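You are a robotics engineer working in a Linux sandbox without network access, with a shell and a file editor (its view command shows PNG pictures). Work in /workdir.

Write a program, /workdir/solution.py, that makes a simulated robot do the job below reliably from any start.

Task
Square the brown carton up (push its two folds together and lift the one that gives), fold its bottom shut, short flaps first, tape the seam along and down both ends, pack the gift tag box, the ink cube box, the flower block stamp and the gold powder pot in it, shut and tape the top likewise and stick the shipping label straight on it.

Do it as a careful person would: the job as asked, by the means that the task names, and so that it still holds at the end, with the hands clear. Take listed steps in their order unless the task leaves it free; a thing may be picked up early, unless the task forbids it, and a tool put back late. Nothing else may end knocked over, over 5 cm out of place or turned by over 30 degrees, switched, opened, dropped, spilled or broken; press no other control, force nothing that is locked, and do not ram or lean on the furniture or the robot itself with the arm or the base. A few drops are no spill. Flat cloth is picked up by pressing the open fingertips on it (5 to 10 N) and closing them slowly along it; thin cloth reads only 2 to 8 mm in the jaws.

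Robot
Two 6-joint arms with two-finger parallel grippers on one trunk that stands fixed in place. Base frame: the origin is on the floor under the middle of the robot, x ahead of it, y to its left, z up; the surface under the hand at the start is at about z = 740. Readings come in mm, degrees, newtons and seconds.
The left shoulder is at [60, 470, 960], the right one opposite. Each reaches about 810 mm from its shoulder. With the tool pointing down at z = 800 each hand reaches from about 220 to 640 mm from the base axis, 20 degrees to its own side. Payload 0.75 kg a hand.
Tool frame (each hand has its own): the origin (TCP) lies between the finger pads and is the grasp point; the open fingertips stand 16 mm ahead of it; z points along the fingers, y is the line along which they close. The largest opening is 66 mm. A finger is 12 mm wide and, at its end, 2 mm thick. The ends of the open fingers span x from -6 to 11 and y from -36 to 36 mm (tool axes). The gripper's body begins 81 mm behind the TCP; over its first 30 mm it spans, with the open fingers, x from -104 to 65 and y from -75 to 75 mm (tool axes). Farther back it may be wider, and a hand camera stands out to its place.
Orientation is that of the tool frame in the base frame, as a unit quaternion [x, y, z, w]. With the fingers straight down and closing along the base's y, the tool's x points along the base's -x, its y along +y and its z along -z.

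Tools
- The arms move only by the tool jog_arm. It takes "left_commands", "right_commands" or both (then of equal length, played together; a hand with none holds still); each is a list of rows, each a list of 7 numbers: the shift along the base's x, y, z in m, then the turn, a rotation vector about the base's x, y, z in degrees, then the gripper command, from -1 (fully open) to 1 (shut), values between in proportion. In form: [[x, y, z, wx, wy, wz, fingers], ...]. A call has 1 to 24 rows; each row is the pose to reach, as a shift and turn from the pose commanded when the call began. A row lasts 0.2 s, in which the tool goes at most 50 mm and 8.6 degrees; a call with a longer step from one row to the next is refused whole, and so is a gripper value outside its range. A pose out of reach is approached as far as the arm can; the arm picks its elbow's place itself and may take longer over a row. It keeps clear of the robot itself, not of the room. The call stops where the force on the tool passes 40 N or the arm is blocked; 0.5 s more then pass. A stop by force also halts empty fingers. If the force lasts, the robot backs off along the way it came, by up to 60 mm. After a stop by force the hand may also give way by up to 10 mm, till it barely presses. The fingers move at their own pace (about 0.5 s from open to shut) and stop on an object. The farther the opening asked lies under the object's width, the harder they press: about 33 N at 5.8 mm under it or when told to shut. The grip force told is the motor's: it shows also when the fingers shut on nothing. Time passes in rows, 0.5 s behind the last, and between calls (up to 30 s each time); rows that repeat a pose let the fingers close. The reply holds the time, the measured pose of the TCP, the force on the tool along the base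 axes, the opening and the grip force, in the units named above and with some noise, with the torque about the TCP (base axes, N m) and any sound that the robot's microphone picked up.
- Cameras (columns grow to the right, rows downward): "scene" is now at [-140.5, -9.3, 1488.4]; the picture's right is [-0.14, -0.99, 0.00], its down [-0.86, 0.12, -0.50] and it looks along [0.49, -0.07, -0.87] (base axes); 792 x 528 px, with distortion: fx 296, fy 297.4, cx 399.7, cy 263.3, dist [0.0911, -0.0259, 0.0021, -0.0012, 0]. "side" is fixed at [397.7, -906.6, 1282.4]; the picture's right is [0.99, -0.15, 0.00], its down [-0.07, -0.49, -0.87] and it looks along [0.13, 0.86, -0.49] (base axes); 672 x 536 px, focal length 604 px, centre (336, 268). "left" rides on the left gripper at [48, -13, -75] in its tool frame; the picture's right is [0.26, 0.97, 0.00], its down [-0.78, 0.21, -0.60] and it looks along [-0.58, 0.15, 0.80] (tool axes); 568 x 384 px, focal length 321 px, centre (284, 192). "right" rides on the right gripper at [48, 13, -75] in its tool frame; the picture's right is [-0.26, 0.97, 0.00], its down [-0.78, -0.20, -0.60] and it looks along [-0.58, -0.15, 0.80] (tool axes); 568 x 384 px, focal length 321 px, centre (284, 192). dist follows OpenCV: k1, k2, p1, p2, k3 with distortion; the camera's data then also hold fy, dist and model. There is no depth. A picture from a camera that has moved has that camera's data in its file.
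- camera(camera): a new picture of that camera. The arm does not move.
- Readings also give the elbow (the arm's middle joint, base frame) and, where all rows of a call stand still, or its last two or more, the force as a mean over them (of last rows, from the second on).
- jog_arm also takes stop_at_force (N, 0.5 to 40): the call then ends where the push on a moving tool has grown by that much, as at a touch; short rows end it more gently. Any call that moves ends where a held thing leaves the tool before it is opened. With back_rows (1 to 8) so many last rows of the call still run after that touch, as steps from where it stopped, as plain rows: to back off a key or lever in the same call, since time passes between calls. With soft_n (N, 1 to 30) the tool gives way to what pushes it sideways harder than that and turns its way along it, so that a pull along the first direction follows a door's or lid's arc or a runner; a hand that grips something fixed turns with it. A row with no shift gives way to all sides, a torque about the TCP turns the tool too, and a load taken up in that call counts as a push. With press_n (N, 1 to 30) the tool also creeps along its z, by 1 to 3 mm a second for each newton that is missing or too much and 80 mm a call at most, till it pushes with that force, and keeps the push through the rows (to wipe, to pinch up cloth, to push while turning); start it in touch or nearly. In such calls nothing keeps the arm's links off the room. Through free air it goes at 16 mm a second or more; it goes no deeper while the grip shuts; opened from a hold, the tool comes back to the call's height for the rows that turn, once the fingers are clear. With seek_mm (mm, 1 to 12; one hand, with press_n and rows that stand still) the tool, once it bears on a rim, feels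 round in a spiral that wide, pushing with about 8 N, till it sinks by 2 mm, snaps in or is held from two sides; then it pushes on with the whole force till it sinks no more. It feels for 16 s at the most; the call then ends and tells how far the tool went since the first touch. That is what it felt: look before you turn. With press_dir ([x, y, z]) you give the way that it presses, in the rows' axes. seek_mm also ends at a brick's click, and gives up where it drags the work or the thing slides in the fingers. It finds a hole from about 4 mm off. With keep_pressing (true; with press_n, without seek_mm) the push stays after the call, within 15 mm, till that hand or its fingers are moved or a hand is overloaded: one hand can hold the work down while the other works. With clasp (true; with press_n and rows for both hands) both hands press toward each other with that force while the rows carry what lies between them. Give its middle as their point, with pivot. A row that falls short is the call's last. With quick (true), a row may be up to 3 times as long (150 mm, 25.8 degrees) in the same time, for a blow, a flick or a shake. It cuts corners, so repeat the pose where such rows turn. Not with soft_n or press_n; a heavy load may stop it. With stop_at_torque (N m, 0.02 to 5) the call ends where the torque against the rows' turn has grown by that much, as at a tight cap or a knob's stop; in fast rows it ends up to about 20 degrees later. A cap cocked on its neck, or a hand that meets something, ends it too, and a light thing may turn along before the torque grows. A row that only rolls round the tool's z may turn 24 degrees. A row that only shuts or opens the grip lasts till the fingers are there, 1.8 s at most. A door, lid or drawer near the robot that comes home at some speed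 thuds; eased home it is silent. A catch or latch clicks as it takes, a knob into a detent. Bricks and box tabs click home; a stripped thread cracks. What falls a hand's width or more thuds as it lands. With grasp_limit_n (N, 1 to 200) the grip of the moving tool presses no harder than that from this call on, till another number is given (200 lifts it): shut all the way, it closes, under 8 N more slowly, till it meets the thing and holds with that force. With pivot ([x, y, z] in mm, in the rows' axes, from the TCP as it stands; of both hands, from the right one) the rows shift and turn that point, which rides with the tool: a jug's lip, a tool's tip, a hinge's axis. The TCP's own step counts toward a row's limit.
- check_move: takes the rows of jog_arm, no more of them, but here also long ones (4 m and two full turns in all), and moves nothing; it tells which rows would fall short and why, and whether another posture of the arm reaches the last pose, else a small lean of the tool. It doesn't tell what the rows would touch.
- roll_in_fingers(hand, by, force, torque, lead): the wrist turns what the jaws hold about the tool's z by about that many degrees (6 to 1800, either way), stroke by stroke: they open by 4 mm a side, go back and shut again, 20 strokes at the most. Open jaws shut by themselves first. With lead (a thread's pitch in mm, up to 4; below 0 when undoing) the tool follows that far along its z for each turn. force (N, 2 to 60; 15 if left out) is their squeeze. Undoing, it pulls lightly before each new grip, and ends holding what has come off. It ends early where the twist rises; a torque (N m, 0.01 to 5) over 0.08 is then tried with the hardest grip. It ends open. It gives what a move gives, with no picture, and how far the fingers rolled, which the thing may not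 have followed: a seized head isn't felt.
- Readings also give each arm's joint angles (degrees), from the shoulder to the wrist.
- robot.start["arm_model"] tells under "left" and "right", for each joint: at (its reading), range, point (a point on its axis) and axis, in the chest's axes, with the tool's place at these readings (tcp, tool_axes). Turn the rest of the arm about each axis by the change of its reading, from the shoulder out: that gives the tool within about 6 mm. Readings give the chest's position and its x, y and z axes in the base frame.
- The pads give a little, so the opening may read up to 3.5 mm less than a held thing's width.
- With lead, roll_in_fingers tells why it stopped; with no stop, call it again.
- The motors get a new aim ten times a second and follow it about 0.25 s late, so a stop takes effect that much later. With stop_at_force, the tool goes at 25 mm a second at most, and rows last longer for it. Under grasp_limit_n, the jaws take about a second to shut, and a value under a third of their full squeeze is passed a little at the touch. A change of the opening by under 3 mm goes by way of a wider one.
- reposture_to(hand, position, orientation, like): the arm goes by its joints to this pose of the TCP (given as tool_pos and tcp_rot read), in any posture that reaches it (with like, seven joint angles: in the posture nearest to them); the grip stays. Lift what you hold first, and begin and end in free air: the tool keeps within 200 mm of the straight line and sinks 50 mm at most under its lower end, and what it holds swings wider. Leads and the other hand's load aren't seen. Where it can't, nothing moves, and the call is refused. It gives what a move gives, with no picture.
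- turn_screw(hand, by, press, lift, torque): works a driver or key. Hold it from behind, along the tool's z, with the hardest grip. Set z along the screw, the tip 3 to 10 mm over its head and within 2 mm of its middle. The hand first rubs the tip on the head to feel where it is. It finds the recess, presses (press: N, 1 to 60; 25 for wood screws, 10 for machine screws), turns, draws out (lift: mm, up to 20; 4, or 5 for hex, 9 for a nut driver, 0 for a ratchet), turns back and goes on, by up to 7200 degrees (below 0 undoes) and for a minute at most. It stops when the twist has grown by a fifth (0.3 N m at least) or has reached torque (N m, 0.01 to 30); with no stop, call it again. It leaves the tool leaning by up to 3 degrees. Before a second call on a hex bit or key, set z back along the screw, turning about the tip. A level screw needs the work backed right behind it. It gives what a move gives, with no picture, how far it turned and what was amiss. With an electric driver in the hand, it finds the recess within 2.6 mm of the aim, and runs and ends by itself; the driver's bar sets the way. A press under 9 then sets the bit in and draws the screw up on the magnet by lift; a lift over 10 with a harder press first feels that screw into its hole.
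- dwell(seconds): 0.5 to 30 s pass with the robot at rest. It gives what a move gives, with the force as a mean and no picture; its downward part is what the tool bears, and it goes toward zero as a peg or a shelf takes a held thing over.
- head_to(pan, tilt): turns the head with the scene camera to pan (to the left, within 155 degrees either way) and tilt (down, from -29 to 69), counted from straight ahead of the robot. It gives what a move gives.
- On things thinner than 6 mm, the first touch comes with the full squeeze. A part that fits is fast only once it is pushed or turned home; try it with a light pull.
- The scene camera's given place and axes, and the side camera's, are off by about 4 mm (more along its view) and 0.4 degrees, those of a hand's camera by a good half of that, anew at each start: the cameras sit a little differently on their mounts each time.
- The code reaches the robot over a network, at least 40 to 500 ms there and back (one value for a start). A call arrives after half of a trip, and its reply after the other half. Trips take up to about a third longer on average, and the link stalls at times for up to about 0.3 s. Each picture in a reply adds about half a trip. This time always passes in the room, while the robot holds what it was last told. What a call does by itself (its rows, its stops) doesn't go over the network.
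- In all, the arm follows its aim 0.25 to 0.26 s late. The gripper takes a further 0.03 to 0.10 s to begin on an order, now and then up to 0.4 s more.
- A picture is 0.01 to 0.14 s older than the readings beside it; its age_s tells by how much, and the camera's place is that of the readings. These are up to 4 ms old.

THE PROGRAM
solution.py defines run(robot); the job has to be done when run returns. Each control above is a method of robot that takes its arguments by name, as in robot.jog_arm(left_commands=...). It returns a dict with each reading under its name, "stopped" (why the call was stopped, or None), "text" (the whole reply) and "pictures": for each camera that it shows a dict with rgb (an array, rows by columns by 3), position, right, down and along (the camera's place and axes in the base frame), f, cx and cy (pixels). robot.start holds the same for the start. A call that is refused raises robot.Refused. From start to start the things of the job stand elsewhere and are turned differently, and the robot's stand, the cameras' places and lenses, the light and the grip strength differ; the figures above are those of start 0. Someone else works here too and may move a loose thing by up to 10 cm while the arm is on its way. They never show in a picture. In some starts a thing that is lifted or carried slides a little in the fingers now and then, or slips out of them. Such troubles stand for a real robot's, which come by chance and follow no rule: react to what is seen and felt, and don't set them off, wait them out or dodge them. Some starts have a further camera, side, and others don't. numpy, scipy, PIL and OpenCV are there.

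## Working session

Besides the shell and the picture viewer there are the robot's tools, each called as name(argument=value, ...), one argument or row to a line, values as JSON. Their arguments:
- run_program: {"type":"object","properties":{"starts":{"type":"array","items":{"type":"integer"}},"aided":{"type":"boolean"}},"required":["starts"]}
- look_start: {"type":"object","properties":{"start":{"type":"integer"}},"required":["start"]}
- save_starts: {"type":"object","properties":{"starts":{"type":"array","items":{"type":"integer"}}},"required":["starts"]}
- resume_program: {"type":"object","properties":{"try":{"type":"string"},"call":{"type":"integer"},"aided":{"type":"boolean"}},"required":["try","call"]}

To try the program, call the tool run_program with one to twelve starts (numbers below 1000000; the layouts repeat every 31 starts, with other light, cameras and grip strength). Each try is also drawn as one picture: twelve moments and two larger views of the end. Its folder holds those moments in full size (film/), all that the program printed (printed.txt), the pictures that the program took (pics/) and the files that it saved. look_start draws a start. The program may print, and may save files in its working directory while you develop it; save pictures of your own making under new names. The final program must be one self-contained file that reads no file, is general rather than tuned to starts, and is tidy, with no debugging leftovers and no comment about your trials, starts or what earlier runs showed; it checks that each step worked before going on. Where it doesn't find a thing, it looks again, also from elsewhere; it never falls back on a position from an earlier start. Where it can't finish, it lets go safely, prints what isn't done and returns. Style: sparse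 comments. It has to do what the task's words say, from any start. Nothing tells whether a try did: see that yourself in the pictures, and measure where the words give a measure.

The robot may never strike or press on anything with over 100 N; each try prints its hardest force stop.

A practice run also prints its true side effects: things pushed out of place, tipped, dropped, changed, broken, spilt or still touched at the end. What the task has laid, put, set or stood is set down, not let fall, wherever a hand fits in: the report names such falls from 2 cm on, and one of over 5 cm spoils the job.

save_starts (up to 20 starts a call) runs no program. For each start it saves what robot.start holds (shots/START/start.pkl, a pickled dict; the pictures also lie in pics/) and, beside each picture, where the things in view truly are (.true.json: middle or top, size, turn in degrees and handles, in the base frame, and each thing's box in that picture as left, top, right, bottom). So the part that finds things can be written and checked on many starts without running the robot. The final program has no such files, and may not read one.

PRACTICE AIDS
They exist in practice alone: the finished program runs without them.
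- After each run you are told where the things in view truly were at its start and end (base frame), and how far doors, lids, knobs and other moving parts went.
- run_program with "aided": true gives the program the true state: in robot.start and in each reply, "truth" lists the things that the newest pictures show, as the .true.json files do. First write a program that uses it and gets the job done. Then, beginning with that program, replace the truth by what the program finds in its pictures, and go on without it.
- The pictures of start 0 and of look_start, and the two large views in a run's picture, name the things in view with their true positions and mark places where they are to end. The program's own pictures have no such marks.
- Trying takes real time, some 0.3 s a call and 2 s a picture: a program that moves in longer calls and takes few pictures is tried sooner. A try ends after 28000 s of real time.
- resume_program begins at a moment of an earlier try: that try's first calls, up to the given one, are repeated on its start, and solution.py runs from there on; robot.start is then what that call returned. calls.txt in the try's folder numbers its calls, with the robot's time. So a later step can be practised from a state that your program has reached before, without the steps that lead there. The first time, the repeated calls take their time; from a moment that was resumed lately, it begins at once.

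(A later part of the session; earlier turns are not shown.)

```bash
cd /workdir; cat src/k_label.py src/z_run.py dev/full.py dev/dry.py; cat dev/ed.py
```

```text
# ---------------------------------------------------------------- the label

LABEL_PLACE = Pose((0, -24, TOP), rz(180))
LAYING = ((-18, 100, 20), (-18, 68, 20), (-20, 55, 20), (-30, 40, 22), (-38, 20, 26), (-42, 4, 30))


def peeling(yaw, pitch):
    """The right hand's poses in the label's frame: before its free end, on it, and drawing it off."""
    grip = tip_at((-42, 0, -1), aim(yaw, pitch, 90))
    return [grip - rz(yaw) @ EX * 32, grip] + [grip + shift for shift in ((-8, 0, 12), (-25, 0, 35), (-40, 0, 70), (-45, 0, 115))]


def laying(yaw, s, z, tilt):
    """The right hand with the label's end at s and z in the frame of the label's place."""
    return tip_at((s, 0, z), ry(tilt) @ aim(yaw, 0, 90))


def dab(s, z):
    return tip_at((s, 0, z), aim(180, 55))


def label_pinch(rig):
    label = rig.things["shipping label"]
    options = [(yaw, pitch) for pitch in (20, 27, 34) for yaw in (0, -15, 15, -30, 30)] + [(-45, 27), (45, 27), (-45, 36), (0, 45)]
    return choose(options, lambda pinch: [ease(rig, "right", [label.pose @ pose for pose in peeling(*pinch)], clear=4,
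                                               touching=(label.name,), width=22)], "to take the label")


def bring_to_labelling(rig):
    yaw, _ = label_pinch(rig)

    def route(start, tilt, end):
        return [(start, tilt)] + [(start.towards(end, t) + EZ * 4, tilt) for t in (0, 0.33, 0.66, 1)] + [(end, tilt)]

    def rate(U):
        place = U @ LABEL_PLACE
        yield ease(rig, "right", [place @ laying(yaw, *p) for p in LAYING + ((-120, 50, 30),)], clear=4, width=12)
        yield ease(rig, "left", [place @ dab(100, 80), place @ dab(35, 0), place @ dab(-50, 0)])

    carry(rig, [(U,) for U in spots(430, 10, ON_END, (-80, -70, -90), 100)], route, rate, 12, 0)
    track(rig)


def stick_label(rig):
    box, label, arm = rig.things["carton"], rig.things["shipping label"], rig["right"]
    way = close_in(rig, "right", label, lambda: peeling(*label_pinch(rig)), opening(22), 10)
    pinch = heading(label.pose.R.T @ way[1].R[:, 2])
    rig.go("right", way[0])
    rig.settle("right", within=1)
    rig.go("right", way[1], speed=8)
    rig.jaws("right", SHUT)
    rig.go("right", *way[2:], speed=10)
    arm.cargo = np.array([(*laying(pinch, -42, 0, 0).local((x, y, 0)), 14) for x in (-30, -5, 20, 45) for y in (-26, 0, 26)])
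    place = box.pose @ LABEL_PLACE
    travel(rig, "right", *[place @ laying(pinch, *p) for p in LAYING])
    travel(rig, "left", place @ dab(100, 80), place @ dab(0, 0), grip=opening(40))
    place = track(rig).pose @ LABEL_PLACE
    rig.go("right", place @ laying(pinch, *LAYING[0]))
    rig.settle("right", within=1)
    rig.go("right", *[place @ laying(pinch, *p) for p in LAYING[1:]], speed=6)

    def press(s):
        rig.move({"left": place @ dab(s, 14)}, {"left": (place @ dab(s, 1), None, -EZ * 10)}, speed=8)

    rig.go("left", place @ dab(35, 25))
    press(35)
    rig.go("left", place @ dab(35, 14))
    press(5)
    rig.go("right", place @ laying(pinch, -40, 8, 30), grip=opening(12), hold=3)
    rig.go("right", place @ laying(pinch, -75, 8, 30), speed=4)
    arm.cargo = None
    rig.go("right", place @ laying(pinch, -120, 50, 30))
    for before, s in ((5, -25), (-25, -47)):
        rig.go("left", place @ dab(before, 14))
        press(s)
    rig.go("left", place @ dab(-47, 20), place @ dab(60, 110))
    rig.look("left")
    park(rig, *HANDS)
    rig.look("scene")


# ---------------------------------------------------------------- the job

STEPS = [("find the things", survey), ("square the carton", square_carton), ("stand it up", stand_up),
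         ("fold the bottom", fold_flaps), ("tape the bottom", tape_seam), ("put the gun back", return_gun),
         ("turn the carton over", turn_over), ("spread the flaps", spread_flaps), ("pack the goods", pack_goods),
         ("fold the top", fold_flaps), ("tape the top", tape_seam), ("put the gun back", return_gun),
         ("bring the carton to the label", bring_to_labelling), ("stick the label on", stick_label)]


def back_off(rig, hand):
    """Takes a hand out of touch. It lets go of the carton, but keeps a loose thing that it still holds."""
    arm = rig[hand]
    arm.halted()
    if arm.held is not None and arm.width < 10:
        thing, lost = arm.held, arm.pose @ arm.hold.inv()
        thing.pose, thing.lost = Pose((*lost.p[:2], thing.z), rz(lost.yaw)), True
        rig.things[thing.name] = arm.release()
    if arm.held is None:
        arm.release()
        rig.jaws(hand, min(arm.grip, opening(arm.width + 14)))
    start = arm.target
    ways = [[start + EZ * 90], [start.ahead(-50) + EZ * 50]]
    if arm.held is None:
        ways.insert(0, [start.ahead(-50), start.ahead(-50) + EZ * 30])
    for way in ways:
        if follow(hand, arm.goal, [arm.base.inv() @ pose for pose in [start] + way])[1] > 0:
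            return rig.go(hand, *way, speed=12)


def recover(rig):
    """After a mishap, takes the hands away and looks where things have got to."""
    for hand in HANDS:
        with contextlib.suppress(Stopped):
            back_off(rig, hand)
    park(rig, *[hand for hand in HANDS if rig[hand].held is None])
    carton = rig.things.get("carton")
    if isinstance(carton, Flat):
        carton.angle = max(carton.angle, 6)
        seek(rig, "left", carton, rig.mat.p, 0)
    elif carton is not None:
        if carton.shut() and not carton.taped:
            carton.flaps[BACK, 1] = carton.flaps[FRONT, 1] = 60
        track(rig, 0 if carton.taped else 45, 35)
    for thing in list(rig.things.values()):
        if isinstance(thing, Thing) and thing.lost:
            find_lost(rig, thing)


def find_lost(rig, thing):
    hand = "right" if isinstance(thing, Gun) else "left"
    if isinstance(thing, Good):
        thing.z = TABLE + 4
        thing.pose.p[2] = thing.z
    seek(rig, hand, thing, thing.pose.p, 250)
    thing.lost = False
    if isinstance(thing, Good):
        thing.packed = floor_gap(thing.pose.p[None], rig.things["carton"].pose, BOX_HALF) < 0


def attempt(rig, step, tries=4):
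    for count in range(tries):
        try:
            if count:
                recover(rig)
            return step(rig)
        except (Failed, rig.robot.Refused):
            if count == tries - 1:
                raise


def let_go(rig):
    """Puts back what the hands hold and takes them clear."""
    for hand in HANDS:
        thing = rig[hand].held
        with contextlib.suppress(Failed, rig.robot.Refused):
            back_off(rig, hand)
            if isinstance(rig[hand].held, Gun):
                return_gun(rig)
            elif rig[hand].held is not None:
                put_down(rig, hand, thing.pose, OPEN)
    for hand in HANDS:
        with contextlib.suppress(Failed, rig.robot.Refused):
            park(rig, hand)


def run(robot):
    rig = Rig(robot)
    for i, (_, step) in enumerate(STEPS):
        try:
            attempt(rig, step)
        except (Failed, robot.Refused) as trouble:
            if rig.things:
                let_go(rig)
            print(f"Not done, because {trouble}:", ", ".join(name for name, _ in STEPS[i:]))
            return
FIRST,LAST=%FIRST%,%LAST%
def state(rig):
    """belief against truth"""
    box=rig.things.get('carton'); T=DEV.truth
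    if isinstance(box,Flat):
        t=T.get('brown carton'); th=[T[n]['now'] for n in ('left wall','right wall') if n in T]
        return f"flat {box.pose.p[:2]} y{box.pose.yaw:.0f} a{box.angle:.0f} true {t and (t['centre'],t['yaw'])} {th}"
    if box is None: return ''
    out=f"box {box.pose.p[:2].round()} y{box.pose.yaw:.0f} s{box.shear} {[int(box.flaps[n,1]) for n in (LEFT,RIGHT,FRONT,BACK)]}"
    if sum('flap' in k or 'wall' in k for k in T)>=3:
        B=truebox(); M=B.R.T@box.pose.R; flip=np.round(M)
        if abs(abs(np.linalg.det(flip))-1)<.1:
            fl=[]
            for n in (LEFT,RIGHT,FRONT,BACK):
                m=flip@vec(*n,1); k=f"{NAMES.get((round(m[0]),round(m[1])))} {'bottom' if m[2]>0 else 'top'} flap"; fl.append(int(T[k]['now']) if k in T else '?')
            th=[T[n]['now'] for n in ('left wall','right wall') if n in T]
            out+=f" err {box.pose.p-B.p} {turn_of(box.pose.R@(B.R@flip).T).round()} true {fl} th{round(th[0]) if th else '?'}"
        else: out+=f' LOST {B.p} {turn_of(B.R)}'
    return out
def caller():
    f=sys._getframe(2); return f'{f.f_code.co_name}:{f.f_lineno}'
import sys
_track=track; _fit=Carton.fit
def _dfit(self,*a):
    r=_fit(self,*a); DEV.q=f'q{r[1]:.2f} n{r[2]:.0f}'; return r
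Carton.fit=_dfit
def track(rig,*a,**k):
    before=rig.things['carton'].pose
    try: return _track(rig,*a,**k)
    finally:
        T=DEV.truth
        if SIDEPICS: side(rig); DEV.truth={**DEV.truth,**T}
        log(caller(),DEV.q,f"d{before.apart(rig.things['carton'].pose)[0]:.0f}",state(rig)); mark(rig)
def mark(rig):
    json.dump({'calls':DEV.calls,'t':DEV.t,'state':enc({'rig':rig,'next':DEV.step})},open(f'ck_t{DEV.calls}.json','w'))
def peek(rig,*a):
    side(rig); T=DEV.truth; rig.look('scene'); DEV.truth={**T,**DEV.truth}; log(*a,state(rig),er(rig,'left'),er(rig,'right'))
DEV.step=0
def prepare(rig): rig.heard=''
_ffind=Flat.find
def _dffind(self,views,*a):
    ok=_ffind(self,views,*a); 
    if DEV.rig.things.get('carton') is self:
        T=DEV.truth
        if SIDEPICS: side(DEV.rig); DEV.truth={**DEV.truth,**T}
        log(caller(),ok,self.fits,state(DEV.rig))
        if ok and 'genexpr' in caller(): mark(DEV.rig)
    return ok
Flat.find=_dffind
_tfind=Thing.find
def _dtfind(self,views,*a):
    before=self.pose; ok=_tfind(self,views,*a); t=DEV.truth.get({'tape gun':'teal tape gun'}.get(self.name,self.name))
    if before is not None or not ok:
        log(caller(),self.name,ok,self.pose and (self.pose(93.5,17.5,0) if isinstance(self,Gun) else self.pose.p)[:2],self.pose and round(self.pose.yaw),before and f'd{before.apart(self.pose)[0]:.0f}','true',t and (t['centre'],t['yaw']))
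    return ok
Thing.find=_dtfind
_choose=choose
def choose(options,rate,purpose):
    c=_choose(options,rate,purpose); r=min(rate(c))
    if r<0.8: log('choose',purpose,round(r,1))
    return c
SIDEPICS=%SIDE%
MAXC=%MAXC%
_mcall=Rig.call
class Enough(Exception): pass
def _gcall(self,name,**a):
    if DEV.calls>MAXC: raise Enough()
    return _mcall(self,name,**a)
Rig.call=_gcall
def logged(step,name):
    def f(rig):
        try: return step(rig)
        except (Failed,rig.robot.Refused) as e:
            log('FAILED',name,e,[f'{f.name}:{f.lineno}' for f in traceback.extract_tb(e.__traceback__)][1:],er(rig,'left'),er(rig,'right')); side(rig); rig.look('scene'); log(state(rig)); raise
    return f
recover=logged(recover,'recover')
_hold=check_hold
def check_hold(rig):
    h=rig['right'].hold; _hold(rig); d=h.inv()@rig['right'].hold; T=DEV.truth.get('teal tape gun'); G=rig['right'].pose@rig['right'].hold.inv()
    log('hold',d.p,turn_of(d.R),'tilt',np.degrees(np.arccos(G.R[2,2])).round(1),T and T['tilt'])
_cover=tape_cover
def tape_cover(*a):
    c=_cover(*a); log('cover',c); return c
def run(robot):
    S=restore(robot); rig=DEV.rig=S['rig'] if S else Rig(robot); first=FIRST or (S['next'] if S else 0)
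    if S: prepare(rig)
    for i in range(first,min(LAST+1,len(STEPS))):
        name,step=STEPS[i]; DEV.step=i
        try: attempt(rig,logged(step,name))
        except (Failed,robot.Refused) as e:
            log('GAVE UP',name); let_go(rig); side(rig); rig.look('scene'); log(state(rig)); return
        log('DONE',i,name,'real',round(time.time()-_T0)); json.dump({'calls':DEV.calls,'t':DEV.t,'state':enc({'rig':rig,'next':i+1})},open(f'ck_{i}.json','w'))
# dry.py [-v] starts... : perfect robot and perception on the true layouts
import sys,os,re
exec(open('/workdir/dev/tt.py').read())
V='-v' in sys.argv; starts=[int(a) for a in sys.argv[1:] if a.isdigit()] or range(31)
def where():
    f=sys._getframe(2)
    while f:
        if f.f_code.co_filename=='lib' and f.f_code.co_name not in ('move','go','jaws','settle','travel','play','park','roll','press','close_in','put_down'): return f'{f.f_code.co_name}:{f.f_lineno}'
        f=f.f_back
def put(a,q,grip): a.goal=q; a.grip=grip; a.q_read=q-a.offset-FLEX*weight_torque(a.hand,q,a.load); a.read=forward(a.hand,a.q_read); a.width=33*(1-grip)
NOTE=[]; CNT=[0,0]
def play(self,tracks,hold,**o):
    w=where(); worst={}; lim={h:(99,99,0,0) for h in tracks}; n=len(next(iter(tracks.values()))); CNT[0]+=(n+hold+23)//24; CNT[1]+=n+hold
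    for i in range(n):
        for h in tracks:
            q=tracks[h][i][0]; lim[h]=(min(lim[h][0],room(q)),min(lim[h][1],abs(q[4])),max(lim[h][2],np.abs(q-self[h].goal).max()),max(lim[h][3],abs(weight_torque(h,q,self[h].load)[1]))); put(self[h],q,tracks[h][i][1]); self[h].push=tracks[h][i][2]
        if i%2 and i<n-1: continue
        for h in tracks:
            s=Space(self,h,touching=('carton','table','board')+tuple(PLACES)+(('tape gun',) if 'gun' in w else ('shipping label',) if 'label' in w else ()),width=self[h].width)
            for nm,g in zip(s.names+('arm',),s.gaps(self[h].goal)): worst[h[0],nm]=min(worst.get((h[0],nm),999),g)
    bad=[f'{h}:{nm} {g:.0f}' for (h,nm),g in worst.items() if g<(8 if V else 0)]+[f'{h[0]}:room {l[0]:.0f} q4 {l[1]:.0f} step {l[2]:.0f} T {l[3]:.1f}' for h,l in lim.items() if l[0]<2 or l[2]>30 or l[3]>13]
    if not V: bad=[b for b in bad if 'carton' not in b and not ('arm' in b and 'label' in w)]
    if bad: NOTE.append(f'{w} '+', '.join(bad))
check_hold=lambda rig: None; tape_cover=lambda *a: 1
Rig.heard=property(lambda s:'rip snap',lambda s,v:None)
Rig.play=play; Rig.call=lambda self,name,**k: {'stopped':None}; Rig.look=lambda s,n: CNT.__setitem__(0,CNT[0]+1)
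Thing.find0=Thing.find; Flat.find0=Flat.find; Thing.find=Flat.find=lambda *a,**k: True
def track(rig,*a,**k): CNT[0]+=1; return rig.things['carton']
_req=require
def require(ok,text):
    if 'gripped' not in text and 'slipped' not in text and 'cover' not in text: _req(ok,text)
_choose=choose
def choose(options,rate,purpose):
    t=time.time(); c=_choose(options,rate,purpose); r=list(rate(c)); i=[k for k,o in enumerate(options) if o is c][0]; t=time.time()-t
    if V or min(r)<0.6 or t>8: NOTE.append(f'{purpose} #{i} {np.round(np.minimum(r,1),1).tolist()} {t:.0f}s')
    return c
_route=Space.route
def route(self,a,b,m=25.):
    t=time.time()
    try: r=_route(self,a,b,m)
    except Failed:
        for q in (a,b): g=self.gaps(q); NOTE.append(str((q.round(),[( (self.names+('arm',))[i],round(g[i])) for i in np.argsort(g)[:3]])))
        raise
    if time.time()-t>2: NOTE.append(f'{where()} route {time.time()-t:.0f}s {len(r)}')
    return r
Space.route=route
def why(rig,hand,poses,load=None,without=('carton',),touching=('table',),**held):
    for q in postures(hand,poses[0]):
        track,least=follow(hand,q,poses); sp=Space(rig,hand,without,touching,False,**held); g=np.array([sp.gaps(q) for q in track]).min(0); T=np.array(track)
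        print('   ',hand,'least',round(least),'n',len(track),'minq4',np.abs(T[:,4]).min().round(),'gap',g.min().round(),sp.names[g.argmin()],'torque',round(max(abs(weight_torque(hand,q,load)[1]) for q in track),1),T[0].round(),T[-1].round())
def setup(s):
    st_=pickle.load(open(f'/workdir/shots/{s}/start.pkl','rb')); v=View(st_['pictures']['scene']); T=runtruth(s)
    class R: start=st_; Refused=KeyError
    rig=Rig(R); rig.mat=find_mat(v)
    for h in HANDS: put(rig[h],inverse(h,rest_pose(h)),OPEN)
    rig.things={"table": [block(rig.mat, (-MAT[0] - 35, -1200, -140), (900, 1200, 0))], "room": furniture(rig, v)}
    goods=the_goods()
    for th in [Flat(rig.mat), Gun(), Label()] + goods:
        th.pose=truepose(th,T)
        if th.pose is None and not th.find0([v],rig.mat(20,370 if th in goods else -370,0),360):
            assert isinstance(th,Gun),th.name; th.pose=Pose(rig.mat(-113,-272,29),rz(0)); print('fake gun')
        rig.things[th.name]=th
    rig.things["board"] = [block(Pose(good.pose.p, goods[0].pose.R), (-72, -42, -8), (72, 42, 0)) for good in goods]
    return rig
Carton.fit=lambda self,*a: (self,1,200)
for s in starts:
    t=time.time(); NOTE.clear(); CNT[:]=0,0; rig=setup(s); F=rig.things['carton'].pose
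    for name,step in STEPS[1:int(os.environ.get('N',99))]:
        try: step(rig)
        except Failed as e: NOTE.append(f'FAILED {name}: {e} '+str([f'{f.name}:{f.lineno}' for f in traceback.extract_tb(e.__traceback__)][1:4])); break
    print(s,'mat',rig.mat.p[:2],'F',F.p[:2],round(F.yaw),CNT,f'{time.time()-t:.0f}s'); print(''.join(f'    {n}\n' for n in dict.fromkeys(re.sub(r' \d+s$','',n) for n in NOTE)),end='',flush=True)
def edit(name,*pairs):
    import glob
    p=glob.glob(f'/workdir/src/{name}*')[0] if '/' not in name else name; s=open(p).read()
    for a,b in zip(pairs[::2],pairs[1::2]):
        assert s.count(a)==1,(name,s.count(a),a); s=s.replace(a,b)
    open(p,'w').write(s)
def between(name,start,end,new):
    import glob
    p=glob.glob(f'/workdir/src/{name}*')[0] if '/' not in name else name; s=open(p).read()
    i=s.index(start); j=s.index(end,i) if end else len(s); open(p,'w').write(s[:i]+new+s[j:])
```

```bash
cd /workdir; cat dev/d5.py; echo ------; cat dev/d6.py; echo -----; cat dev/d7.py; cat dev/tt.py
```

```text
import sys
src=open('/workdir/dev/dry.py').read().split('for s in starts:')[0]; exec(src)
rig=setup(28); rig.things={k:rig.things[k] for k in ('table','room','tape gun')}; rig.things['tape gun'].pose=Pose((400,-700,769),np.eye(3))
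def show(f,z,yaws=(-90,-100,-110)):
    for x in range(480,339,-20):
        row=f'{x} '
        for yaw in yaws:
            for y in range(120,-61,-30):
                r=list(f(Pose((x,y,z),rz(yaw)))); i=int(np.argmin(r)); row+=' ++' if r[i]>=1 else f' {"abcdefghijk"[i]}{max(0,int(r[i]*10)) if r[i]>0 else "-"}'
            row+='  |'
        print(row)
if __name__=='__main__':
    show(lambda U: closing_ease(rig,U,-50),ON_END); print(); show(lambda U: closing_ease(rig,U,0),ON_FLAPS,(-80,-90,-100))
    U=Pose((402,54,ON_END),rz(-103))
    for p in SHORT_WAY+(OVERFOLDED,): print(p,[q.round() for q in postures('right',U@on_short('right',*p))])
    J=json.load(open('/workdir/runs/069_start38/ck_t402.json')); r=dec(J['state'])['rig']; a=r['right']; s=a.target
    print(a.goal, follow('right',a.goal,[a.base.inv()@p for p in (s,s.ahead(-50),s.ahead(-50)+EZ*30)]))
------
exec(open('/workdir/dev/d5.py').read().split('if __name__')[0])
import itertools
def on_short2(hand, angle, r, skew, extra=0):
    return tip_at(Carton.hinge((SIDE[hand], 0), angle)(r, 0, 8), aim((8 if hand == "left" else 175)+skew, max(30+extra, angle - 72)))
def edge2(n, angle, slant):
    hinge, inward = Carton.hinge(n, angle), -n[1] * EX
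    z = inward * cos(slant) - hinge.R[:, 0] * sin(slant)
    return Pose(hinge(52, 0, CARD / 2) - inward * 90, frame(z, np.cross(hinge.R[:, 0], inward)))
def cover(name,f,styles,z,yaws):
    G=[Pose((x,y,z),rz(a)) for x in range(360,481,30) for y in range(-60,121,45) for a in yaws]
    M=np.array([[f(U,s) for U in G] for s in styles]); ok=M>0.6
    print(name,[(s,int(100*o.mean())) for s,o in zip(styles,ok)],'any',int(100*ok.any(0).mean()))
for z,start,yaws in ((ON_END,-50,(-80,-90,-100,-110)),(ON_FLAPS,0,(-80,-90,-100))):
  for h,n in (('right',BACK),('left',FRONT)):
    W=[p for p in SHORT_WAY+(OVERFOLDED,) if p[0]>start-31]
    cover(h+' short',lambda U,s: ease(rig,h,[(U@on_short2(h,*W[0],s)).ahead(-20)]+[U@on_short2(h,*p,s) for p in W]),(0,12,24,-12,-24),z,yaws)
    cover(h+' edge',lambda U,s: ease(rig,h,[(U@edge2(n,start,s)).ahead(-45)]+[U@edge2(n,a,s) for a in np.linspace(start,70,8)]),(20,35,48,5,-8),z,yaws)
  cover('over',lambda U,s: ease(rig,'left',[U@tip_at((x,0,zz),ry(-s[1]*(zz>100))@aim(90,s[0])) for x,zz in ((-28,132),(-22,75),(0,37))]),((90,0),(90,12),(80,0),(80,12),(70,12),(60,12)),z,yaws)
-----
exec(open('/workdir/dev/d6.py').read().split('for z,start')[0])
def f(U,start=-50):
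    W=[p for p in SHORT_WAY+(OVERFOLDED,) if p[0]>start-31]
    yield max(ease(rig,'left',[U@tip_at((x,0,zz),aim(90,s)) for x,zz in ((-28,132),(-22,75),(0,37))]) for s in ((90,80,70) if start<0 else (90,80)))
    for h,n in (('right',BACK),('left',FRONT)):
        yield max(ease(rig,h,[(U@edge2(n,start,s)).ahead(-45)]+[U@edge2(n,a,s) for a in np.linspace(start,70,8)]) for s in (20,5,-8))
        yield max(ease(rig,h,[(U@on_short2(h,*W[0],s)).ahead(-20)]+[U@on_short2(h,*p,s) for p in W]) for s in (0,12,24,-12))
    yield ease(rig, "left", [U @ over_seam(125, -20), U @ over_seam(53)])
show(f,ON_END,(-90,-100,-110,-120))
U=Pose((420,60,ON_END),rz(-90))
for s in (20,5,-8): why(rig,'right',[(U@edge2(BACK,-50,s)).ahead(-45)]+[U@edge2(BACK,a,s) for a in np.linspace(-50,70,8)])
# hand body against the upright flaps
box=Carton(Pose((0,0,0),np.eye(3))); B=hand_balls('left',66,None)
for fl in (0,-45):
  box.flaps.update({(n,1):fl for n in LONG})
  for pitch in (90,80,70,60):
    C=tip_at((0,0,37),aim(90,pitch))(B[:,:3]); out=[]
    for k in (FRONT,(FRONT,1),(BACK,1)):
        p,h=box.plates()[k]; o=np.abs(p.local(C))-h; out.append(round((np.linalg.norm(np.maximum(o,0),axis=1)+np.minimum(o.max(1),0)-B[:,3]).min()))
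    p,h=block(box.hinge(BACK,42),(0,-102,0),(75,102,3.5)); o=np.abs(p.local(C))-h; out.append(round((np.linalg.norm(np.maximum(o,0),axis=1)+np.minimum(o.max(1),0)-B[:,3]).min()))
    print(fl,pitch,out)
exec(open('/workdir/dev/tc.py').read())
exec(open('/workdir/dev/lay.py').read().split("if __name__")[0].split('\n',1)[1])
def truepose(th,T):
    if isinstance(th,Gun):
        t=T.get('teal tape gun'); return t and Pose(Pose((*t['centre'][:2],769),rz(t['yaw']))(-93.5,-17.5,0),rz(t['yaw']))
    if isinstance(th,Flat): t=T.get('brown carton'); return t and Pose((*t['centre'][:2],740),rz(t['yaw']))
    t=T.get(th.name)
    return t and Pose((*t['centre'][:2],th.z),rz(t['yaw']+(90 if isinstance(th,Label) else 0)))
def err(th,T):
    p=truepose(th,T)
    if p is None: return None
    return np.r_[(th.pose.p-p.p)[:2],0 if getattr(th,'round',0) else wrap(th.pose.yaw-p.yaw,180 if isinstance(th,Good) else 360)]
def drawt(v,th,im,pose=None,z=2,col=(0,255,255)):
    pose=pose or th.pose; W=th.wires()[:,0]; W=W[~hidden(W,pose.local(v.pose.p),th.solids())]
    for u in (v.project(pose(W))+.5)*z: cv2.circle(im,tuple(u.astype(int)),1,col,-1)
def runtruth(s):
    T=truths(s)
    for f in sorted(glob.glob(f'/workdir/runs/058_start{s}/v*.pkl')): T.update(pickle.load(open(f,'rb'))['truth'])
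    return T
```

```bash
cd /workdir; grep -l reposture runs/069*/calls.txt; for d in runs/069*; do grep -H -B3 -A1 reposture $d/calls.txt | cut -c1-260; done | head -60; cat dev/devtools.py
```

```text
runs/069_start0/calls.txt
runs/069_start114/calls.txt
runs/069_start119/calls.txt
runs/069_start12/calls.txt
runs/069_start2/calls.txt
runs/069_start38/calls.txt
runs/069_start39/calls.txt
runs/069_start45/calls.txt
runs/069_start54/calls.txt
runs/069_start61/calls.txt
runs/069_start80/calls.txt
runs/069_start87/calls.txt
runs/069_start0/calls.txt-1 3.5 s jog_arm
runs/069_start0/calls.txt-2 4.8 s head_to
runs/069_start0/calls.txt-3 4.9 s camera
runs/069_start0/calls.txt:4 7.3 s reposture_to
runs/069_start0/calls.txt-5 7.5 s camera
runs/069_start0/calls.txt:6 9.8 s reposture_to
runs/069_start0/calls.txt-7 10.0 s camera
runs/069_start0/calls.txt:8 12.3 s reposture_to
runs/069_start0/calls.txt-9 12.5 s camera
runs/069_start0/calls.txt:10 15.3 s reposture_to
runs/069_start0/calls.txt-11 15.4 s camera
runs/069_start0/calls.txt:12 17.8 s reposture_to
runs/069_start0/calls.txt-13 18.0 s camera
runs/069_start0/calls.txt:14 21.2 s reposture_to
runs/069_start0/calls.txt-15 21.4 s camera
runs/069_start0/calls.txt:16 24.5 s reposture_to
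runs/069_start0/calls.txt-17 24.7 s camera
runs/069_start0/calls.txt:18 27.1 s reposture_to
runs/069_start0/calls.txt:19 29.1 s reposture_to
runs/069_start0/calls.txt-20 29.3 s camera
runs/069_start0/calls.txt:21 31.7 s reposture_to
runs/069_start0/calls.txt-22 31.9 s camera
runs/069_start0/calls.txt:23 35.8 s reposture_to
runs/069_start0/calls.txt-24 36.0 s camera
runs/069_start0/calls.txt:25 40.7 s reposture_to
runs/069_start0/calls.txt-26 40.9 s camera
runs/069_start0/calls.txt:27 43.7 s reposture_to
runs/069_start0/calls.txt-28 43.9 s camera
runs/069_start0/calls.txt:29 46.2 s reposture_to
runs/069_start0/calls.txt-30 46.4 s camera
runs/069_start0/calls.txt:31 49.3 s reposture_to
runs/069_start0/calls.txt-32 49.5 s camera
runs/069_start0/calls.txt:33 52.1 s reposture_to
runs/069_start0/calls.txt-34 52.3 s camera
runs/069_start114/calls.txt-1 3.6 s jog_arm
runs/069_start114/calls.txt-2 4.7 s head_to
runs/069_start114/calls.txt-3 4.8 s camera
runs/069_start114/calls.txt:4 6.8 s reposture_to
runs/069_start114/calls.txt-5 6.8 s camera
runs/069_start114/calls.txt:6 9.0 s reposture_to
runs/069_start114/calls.txt-7 9.0 s camera
runs/069_start114/calls.txt:8 12.7 s reposture_to
runs/069_start114/calls.txt-9 12.8 s camera
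runs/069_start114/calls.txt:10 17.4 s reposture_to
runs/069_start114/calls.txt-11 17.4 s camera
runs/069_start114/calls.txt:12 20.1 s reposture_to
runs/069_start114/calls.txt-13 20.1 s camera
runs/069_start114/calls.txt:14 22.4 s reposture_to
runs/069_start114/calls.txt-15 22.5 s camera
runs/069_start114/calls.txt:16 25.0 s reposture_to
runs/069_start114/calls.txt-17 25.1 s camera
runs/069_start114/calls.txt:18 27.4 s reposture_to
runs/069_start114/calls.txt:19 29.7 s reposture_to
runs/069_start114/calls.txt-20 29.7 s camera
runs/069_start114/calls.txt:21 31.8 s reposture_to
runs/069_start114/calls.txt-22 31.9 s camera
runs/069_start114/calls.txt:23 35.5 s reposture_to
runs/069_start114/calls.txt-24 35.6 s camera
runs/069_start114/calls.txt:25 38.5 s reposture_to
runs/069_start114/calls.txt-26 38.5 s camera
# ---- development only
import pickle, json, time, base64, traceback
np.set_printoptions(precision=1, suppress=True, linewidth=170)
_T0 = time.time()
class DEV: calls=0; t=0; truth={}; n=0; robot=None
def log(*a):
    with open('log.txt', 'a') as f: print(f'[{DEV.calls} {DEV.t:.0f}s]', *a, file=f)
_call = Rig.call
def _dcall(self, name, **args):
    try: r = _call(self, name, **args)
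    except Exception as e:
        log('REFUSED', name, e); raise
    if name != 'check_move': DEV.calls += 1
    DEV.t = r.get('t', DEV.t)
    if r.get('truth') is not None: DEV.truth = {t['name'].replace('brown carton ', ''): t for t in r['truth']}
    if name != 'camera':
        for l in r['text'].split('\n'):
            k = l.split(':')[0]
            if not (k.startswith(('left_', 'right_', 'chest', 'head pan')) or k == 't' or 'joints allow' in k): log('  text:', l[:260])
    return r
Rig.call = _dcall
_look = Rig.look
def _dlook(self, name):
    if DRY: return
    v = _look(self, name); w = copy.copy(v); del w.smooth, w.green, w.brown
    d = dict(w.__dict__); d['pose'] = (v.pose.p, v.pose.R); d.pop('on_tool', None); d['truth'] = DEV.truth
    d['arms'] = {h: (self[h].pose.p, self[h].pose.R, self[h].width, self[h].q) for h in HANDS}
    if self.mat is not None: d['mat'] = (self.mat.p, self.mat.R)
    pickle.dump(d, open(f'v{DEV.calls:03d}_{name}.pkl', 'wb')); cv2.imwrite(f'v{DEV.calls:03d}_{name}.jpg', v.rgb[:, :, ::-1], [1, 92])
    return v
Rig.look = _dlook
def side(rig):
    try: p = rig.call('camera', camera='side')['pictures']['side']
    except Exception: return
    cv2.imwrite(f'v{DEV.calls:03d}_side.jpg', p['rgb'][:, :, ::-1], [1, 92])
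def st(rig, h):
    a = rig[h]; return f"{h[0]} p{a.pose.p} err{a.pose.p-a.target.p} {turn_of(a.pose.R@a.target.R.T)} F{a.force} w{a.width}"
def tr(*names):
    out = []
    for n, t in DEV.truth.items():
        if names and not any(k in n for k in names): continue
        out.append(f"{n}={t['now']:.0f}" if 'now' in t else f"{n}@{t.get('centre', t.get('top'))} y{t.get('yaw')} t{t.get('tilt')}")
    return '; '.join(out)
def enc(o):
    if isinstance(o, np.ndarray): return {'__a': o.tolist()}
    if isinstance(o, (np.floating, np.integer, np.bool_)): return o.item()
    if isinstance(o, dict): return {'__d': [[k, enc(v)] for k, v in o.items()]}
    if isinstance(o, tuple): return {'__t': [enc(v) for v in o]}
    if isinstance(o, list): return [enc(v) for v in o]
    if o is DEV.robot: return {'__r': 0}
    if isinstance(o, View): return None
    if hasattr(o, '__dict__'): return {'__o': type(o).__name__, 'v': enc(o.__dict__)}
    return o
def tup(k): return tuple(map(tup,k)) if isinstance(k,list) else k
def dec(o):
    if isinstance(o, list): return [dec(v) for v in o]
    if not isinstance(o, dict): return o
    if '__a' in o: return np.array(o['__a'])
    if '__d' in o: return {tup(k): dec(v) for k, v in o['__d']}
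    if '__t' in o: return tuple(dec(v) for v in o['__t'])
    if '__r' in o: return DEV.robot
    x = object.__new__(globals()[o['__o']]); x.__dict__.update(dec(o['v']))
    return x
def ckpt(name, state):
    json.dump({'calls': DEV.calls, 't': DEV.t, 'state': enc(state)}, open(f'ck_{name}.json', 'w')); log('CKPT', name, 'real', round(time.time() - _T0))
def restore(robot):
    DEV.robot = robot
    if RESUME is None: return None
    r = json.loads(RESUME); DEV.calls, DEV.t = r['calls'], r['t']; S=dec(r['state'])
    return S
DRY=False
def er(rig,h):
    a=rig[h]; return f"{h[0]}e{a.pose.p-a.target.p} F{np.round(a.force).astype(int)}"
NAMES={(1,0):'right',(-1,0):'left',(0,1):'back',(0,-1):'front'}
def truebox():
    """box frame from truth of the walls' flaps (Z towards the bottom)"""
    T=DEV.truth; P=[];Q=[]
    for n,q in (('brown carton',(0,-76.7,0)),('back wall',(0,76.7,0)),('left wall',(-106.7,0,0)),('right wall',(106.7,0,0))):
        if n in T: P.append(T[n]['centre']); Q.append(q)
    for e,s in (('bottom',1),('top',-1)):
        for n,q in (('front',(0,-75,46*s)),('back',(0,75,46*s)),('left',(-105,0,42*s)),('right',(105,0,42*s))):
            if f'{n} {e} flap' in T: P.append(T[f'{n} {e} flap']['pivot']); Q.append(q)
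    P,Q=np.array(P,float),np.array(Q,float); u,_,v=np.linalg.svd((P-P.mean(0)).T@(Q-Q.mean(0))); R=u@np.diag([1,1,np.linalg.det(u@v)])@v
    return Pose(P.mean(0)-R@Q.mean(0),R)
```

```bash
cd /workdir; for d in runs/069*; do echo $d $(awk '$1>45 && /reposture/{print $1}' $d/calls.txt); done; grep -h "text:" runs/069*/log.txt | grep -v heard | cut -c1-250 | grep -i "joint\|reach" | head -30
```

```text
runs/069_start0
runs/069_start114 490 545
runs/069_start119
runs/069_start12
runs/069_start2 204 293 296 497
runs/069_start38
runs/069_start39 416
runs/069_start45 253 257
runs/069_start54 388
runs/069_start61 460
runs/069_start80 380
runs/069_start87
[488 996s]   text: left hand out of reach, approached as far as the arm can: row 17 (row 17: the arm can't take that pose from this posture; short by 12.0 mm and 4.0 degrees)
[489 996s]   text: left hand out of reach, approached as far as the arm can: row 1 (row 1: the arm can't take that pose from this posture; short by 14.0 mm and 3.0 degrees)
[501 1032s]   text: right hand out of reach, approached as far as the arm can: row 21 (row 21: the arm can't take that pose from this posture; short by 16.0 mm and 5.0 degrees)
[379 852s]   text: left hand out of reach, approached as far as the arm can: row 24 (row 24: joint 4 at its end (1 is at the shoulder); short by 5.0 mm and 2.0 degrees)
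[380 853s]   text: left hand out of reach, approached as far as the arm can: row 1 (row 1: joint 4 at its end (1 is at the shoulder); short by 23.0 mm and 7.0 degrees)
[203 495s]   text: left hand out of reach, approached as far as the arm can: row 2 (row 2: the arm can't take that pose from this posture; short by 13.0 mm and 4.0 degrees)
[291 719s]   text: left hand out of reach, approached as far as the arm can: row 5 (row 5: joint 6 at its end (1 is at the shoulder); short by 6.0 mm and 3.0 degrees)
[294 728s]   text: right hand out of reach, approached as far as the arm can: row 13 (row 13: joint 4 at its end (1 is at the shoulder); short by 7.0 mm and 3.0 degrees)
[295 729s]   text: right hand out of reach, approached as far as the arm can: row 1 (row 1: the arm can't take that pose from this posture; short by 11.0 mm and 4.0 degrees)
[449 1076s]   text: left hand out of reach, approached as far as the arm can: row 8 (row 8: the arm would meet the robot's body; short by 4.0 mm and 0.0 degrees)
[451 1080s]   text: left hand out of reach, approached as far as the arm can: row 1 (row 1: the arm would meet the robot's body; short by 9.0 mm and 1.0 degrees)
[454 1082s]   text: left hand out of reach, approached as far as the arm can: row 1 (row 1: the arm would meet the robot's body; short by 11.0 mm and 3.0 degrees)
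[496 1183s]   text: left hand out of reach, approached as far as the arm can: row 13 (row 13: the arm can't take that pose from this posture; short by 5.0 mm and 2.0 degrees)
[414 911s]   text: left hand out of reach, approached as far as the arm can: row 20 (row 20: joint 4 at its end (1 is at the shoulder); short by 7.0 mm and 3.0 degrees)
[415 912s]   text: left hand out of reach, approached as far as the arm can: row 1 (row 1: joint 4 at its end (1 is at the shoulder); short by 14.0 mm and 4.0 degrees)
[252 598s]   text: left hand out of reach, approached as far as the arm can: row 2 (row 2: the arm can't take that pose from this posture; short by 22.0 mm and 6.0 degrees)
[255 608s]   text: right hand out of reach, approached as far as the arm can: row 3 (row 3: the arm can't take that pose from this posture; short by 11.0 mm and 3.0 degrees)
[387 939s]   text: right hand out of reach, approached as far as the arm can: row 9 (row 9: the arm can't take that pose from this posture; short by 7.0 mm and 3.0 degrees)
[458 959s]   text: left hand out of reach, approached as far as the arm can: row 21 (row 21: joint 4 at its end (1 is at the shoulder); short by 21.0 mm and 7.0 degrees)
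[459 960s]   text: left hand out of reach, approached as far as the arm can: row 1 (row 1: joint 4 at its end (1 is at the shoulder); short by 12.0 mm and 4.0 degrees)
[378 862s]   text: left hand out of reach, approached as far as the arm can: row 19 (row 19: the arm can't take that pose from this posture; short by 7.0 mm and 2.0 degrees)
```

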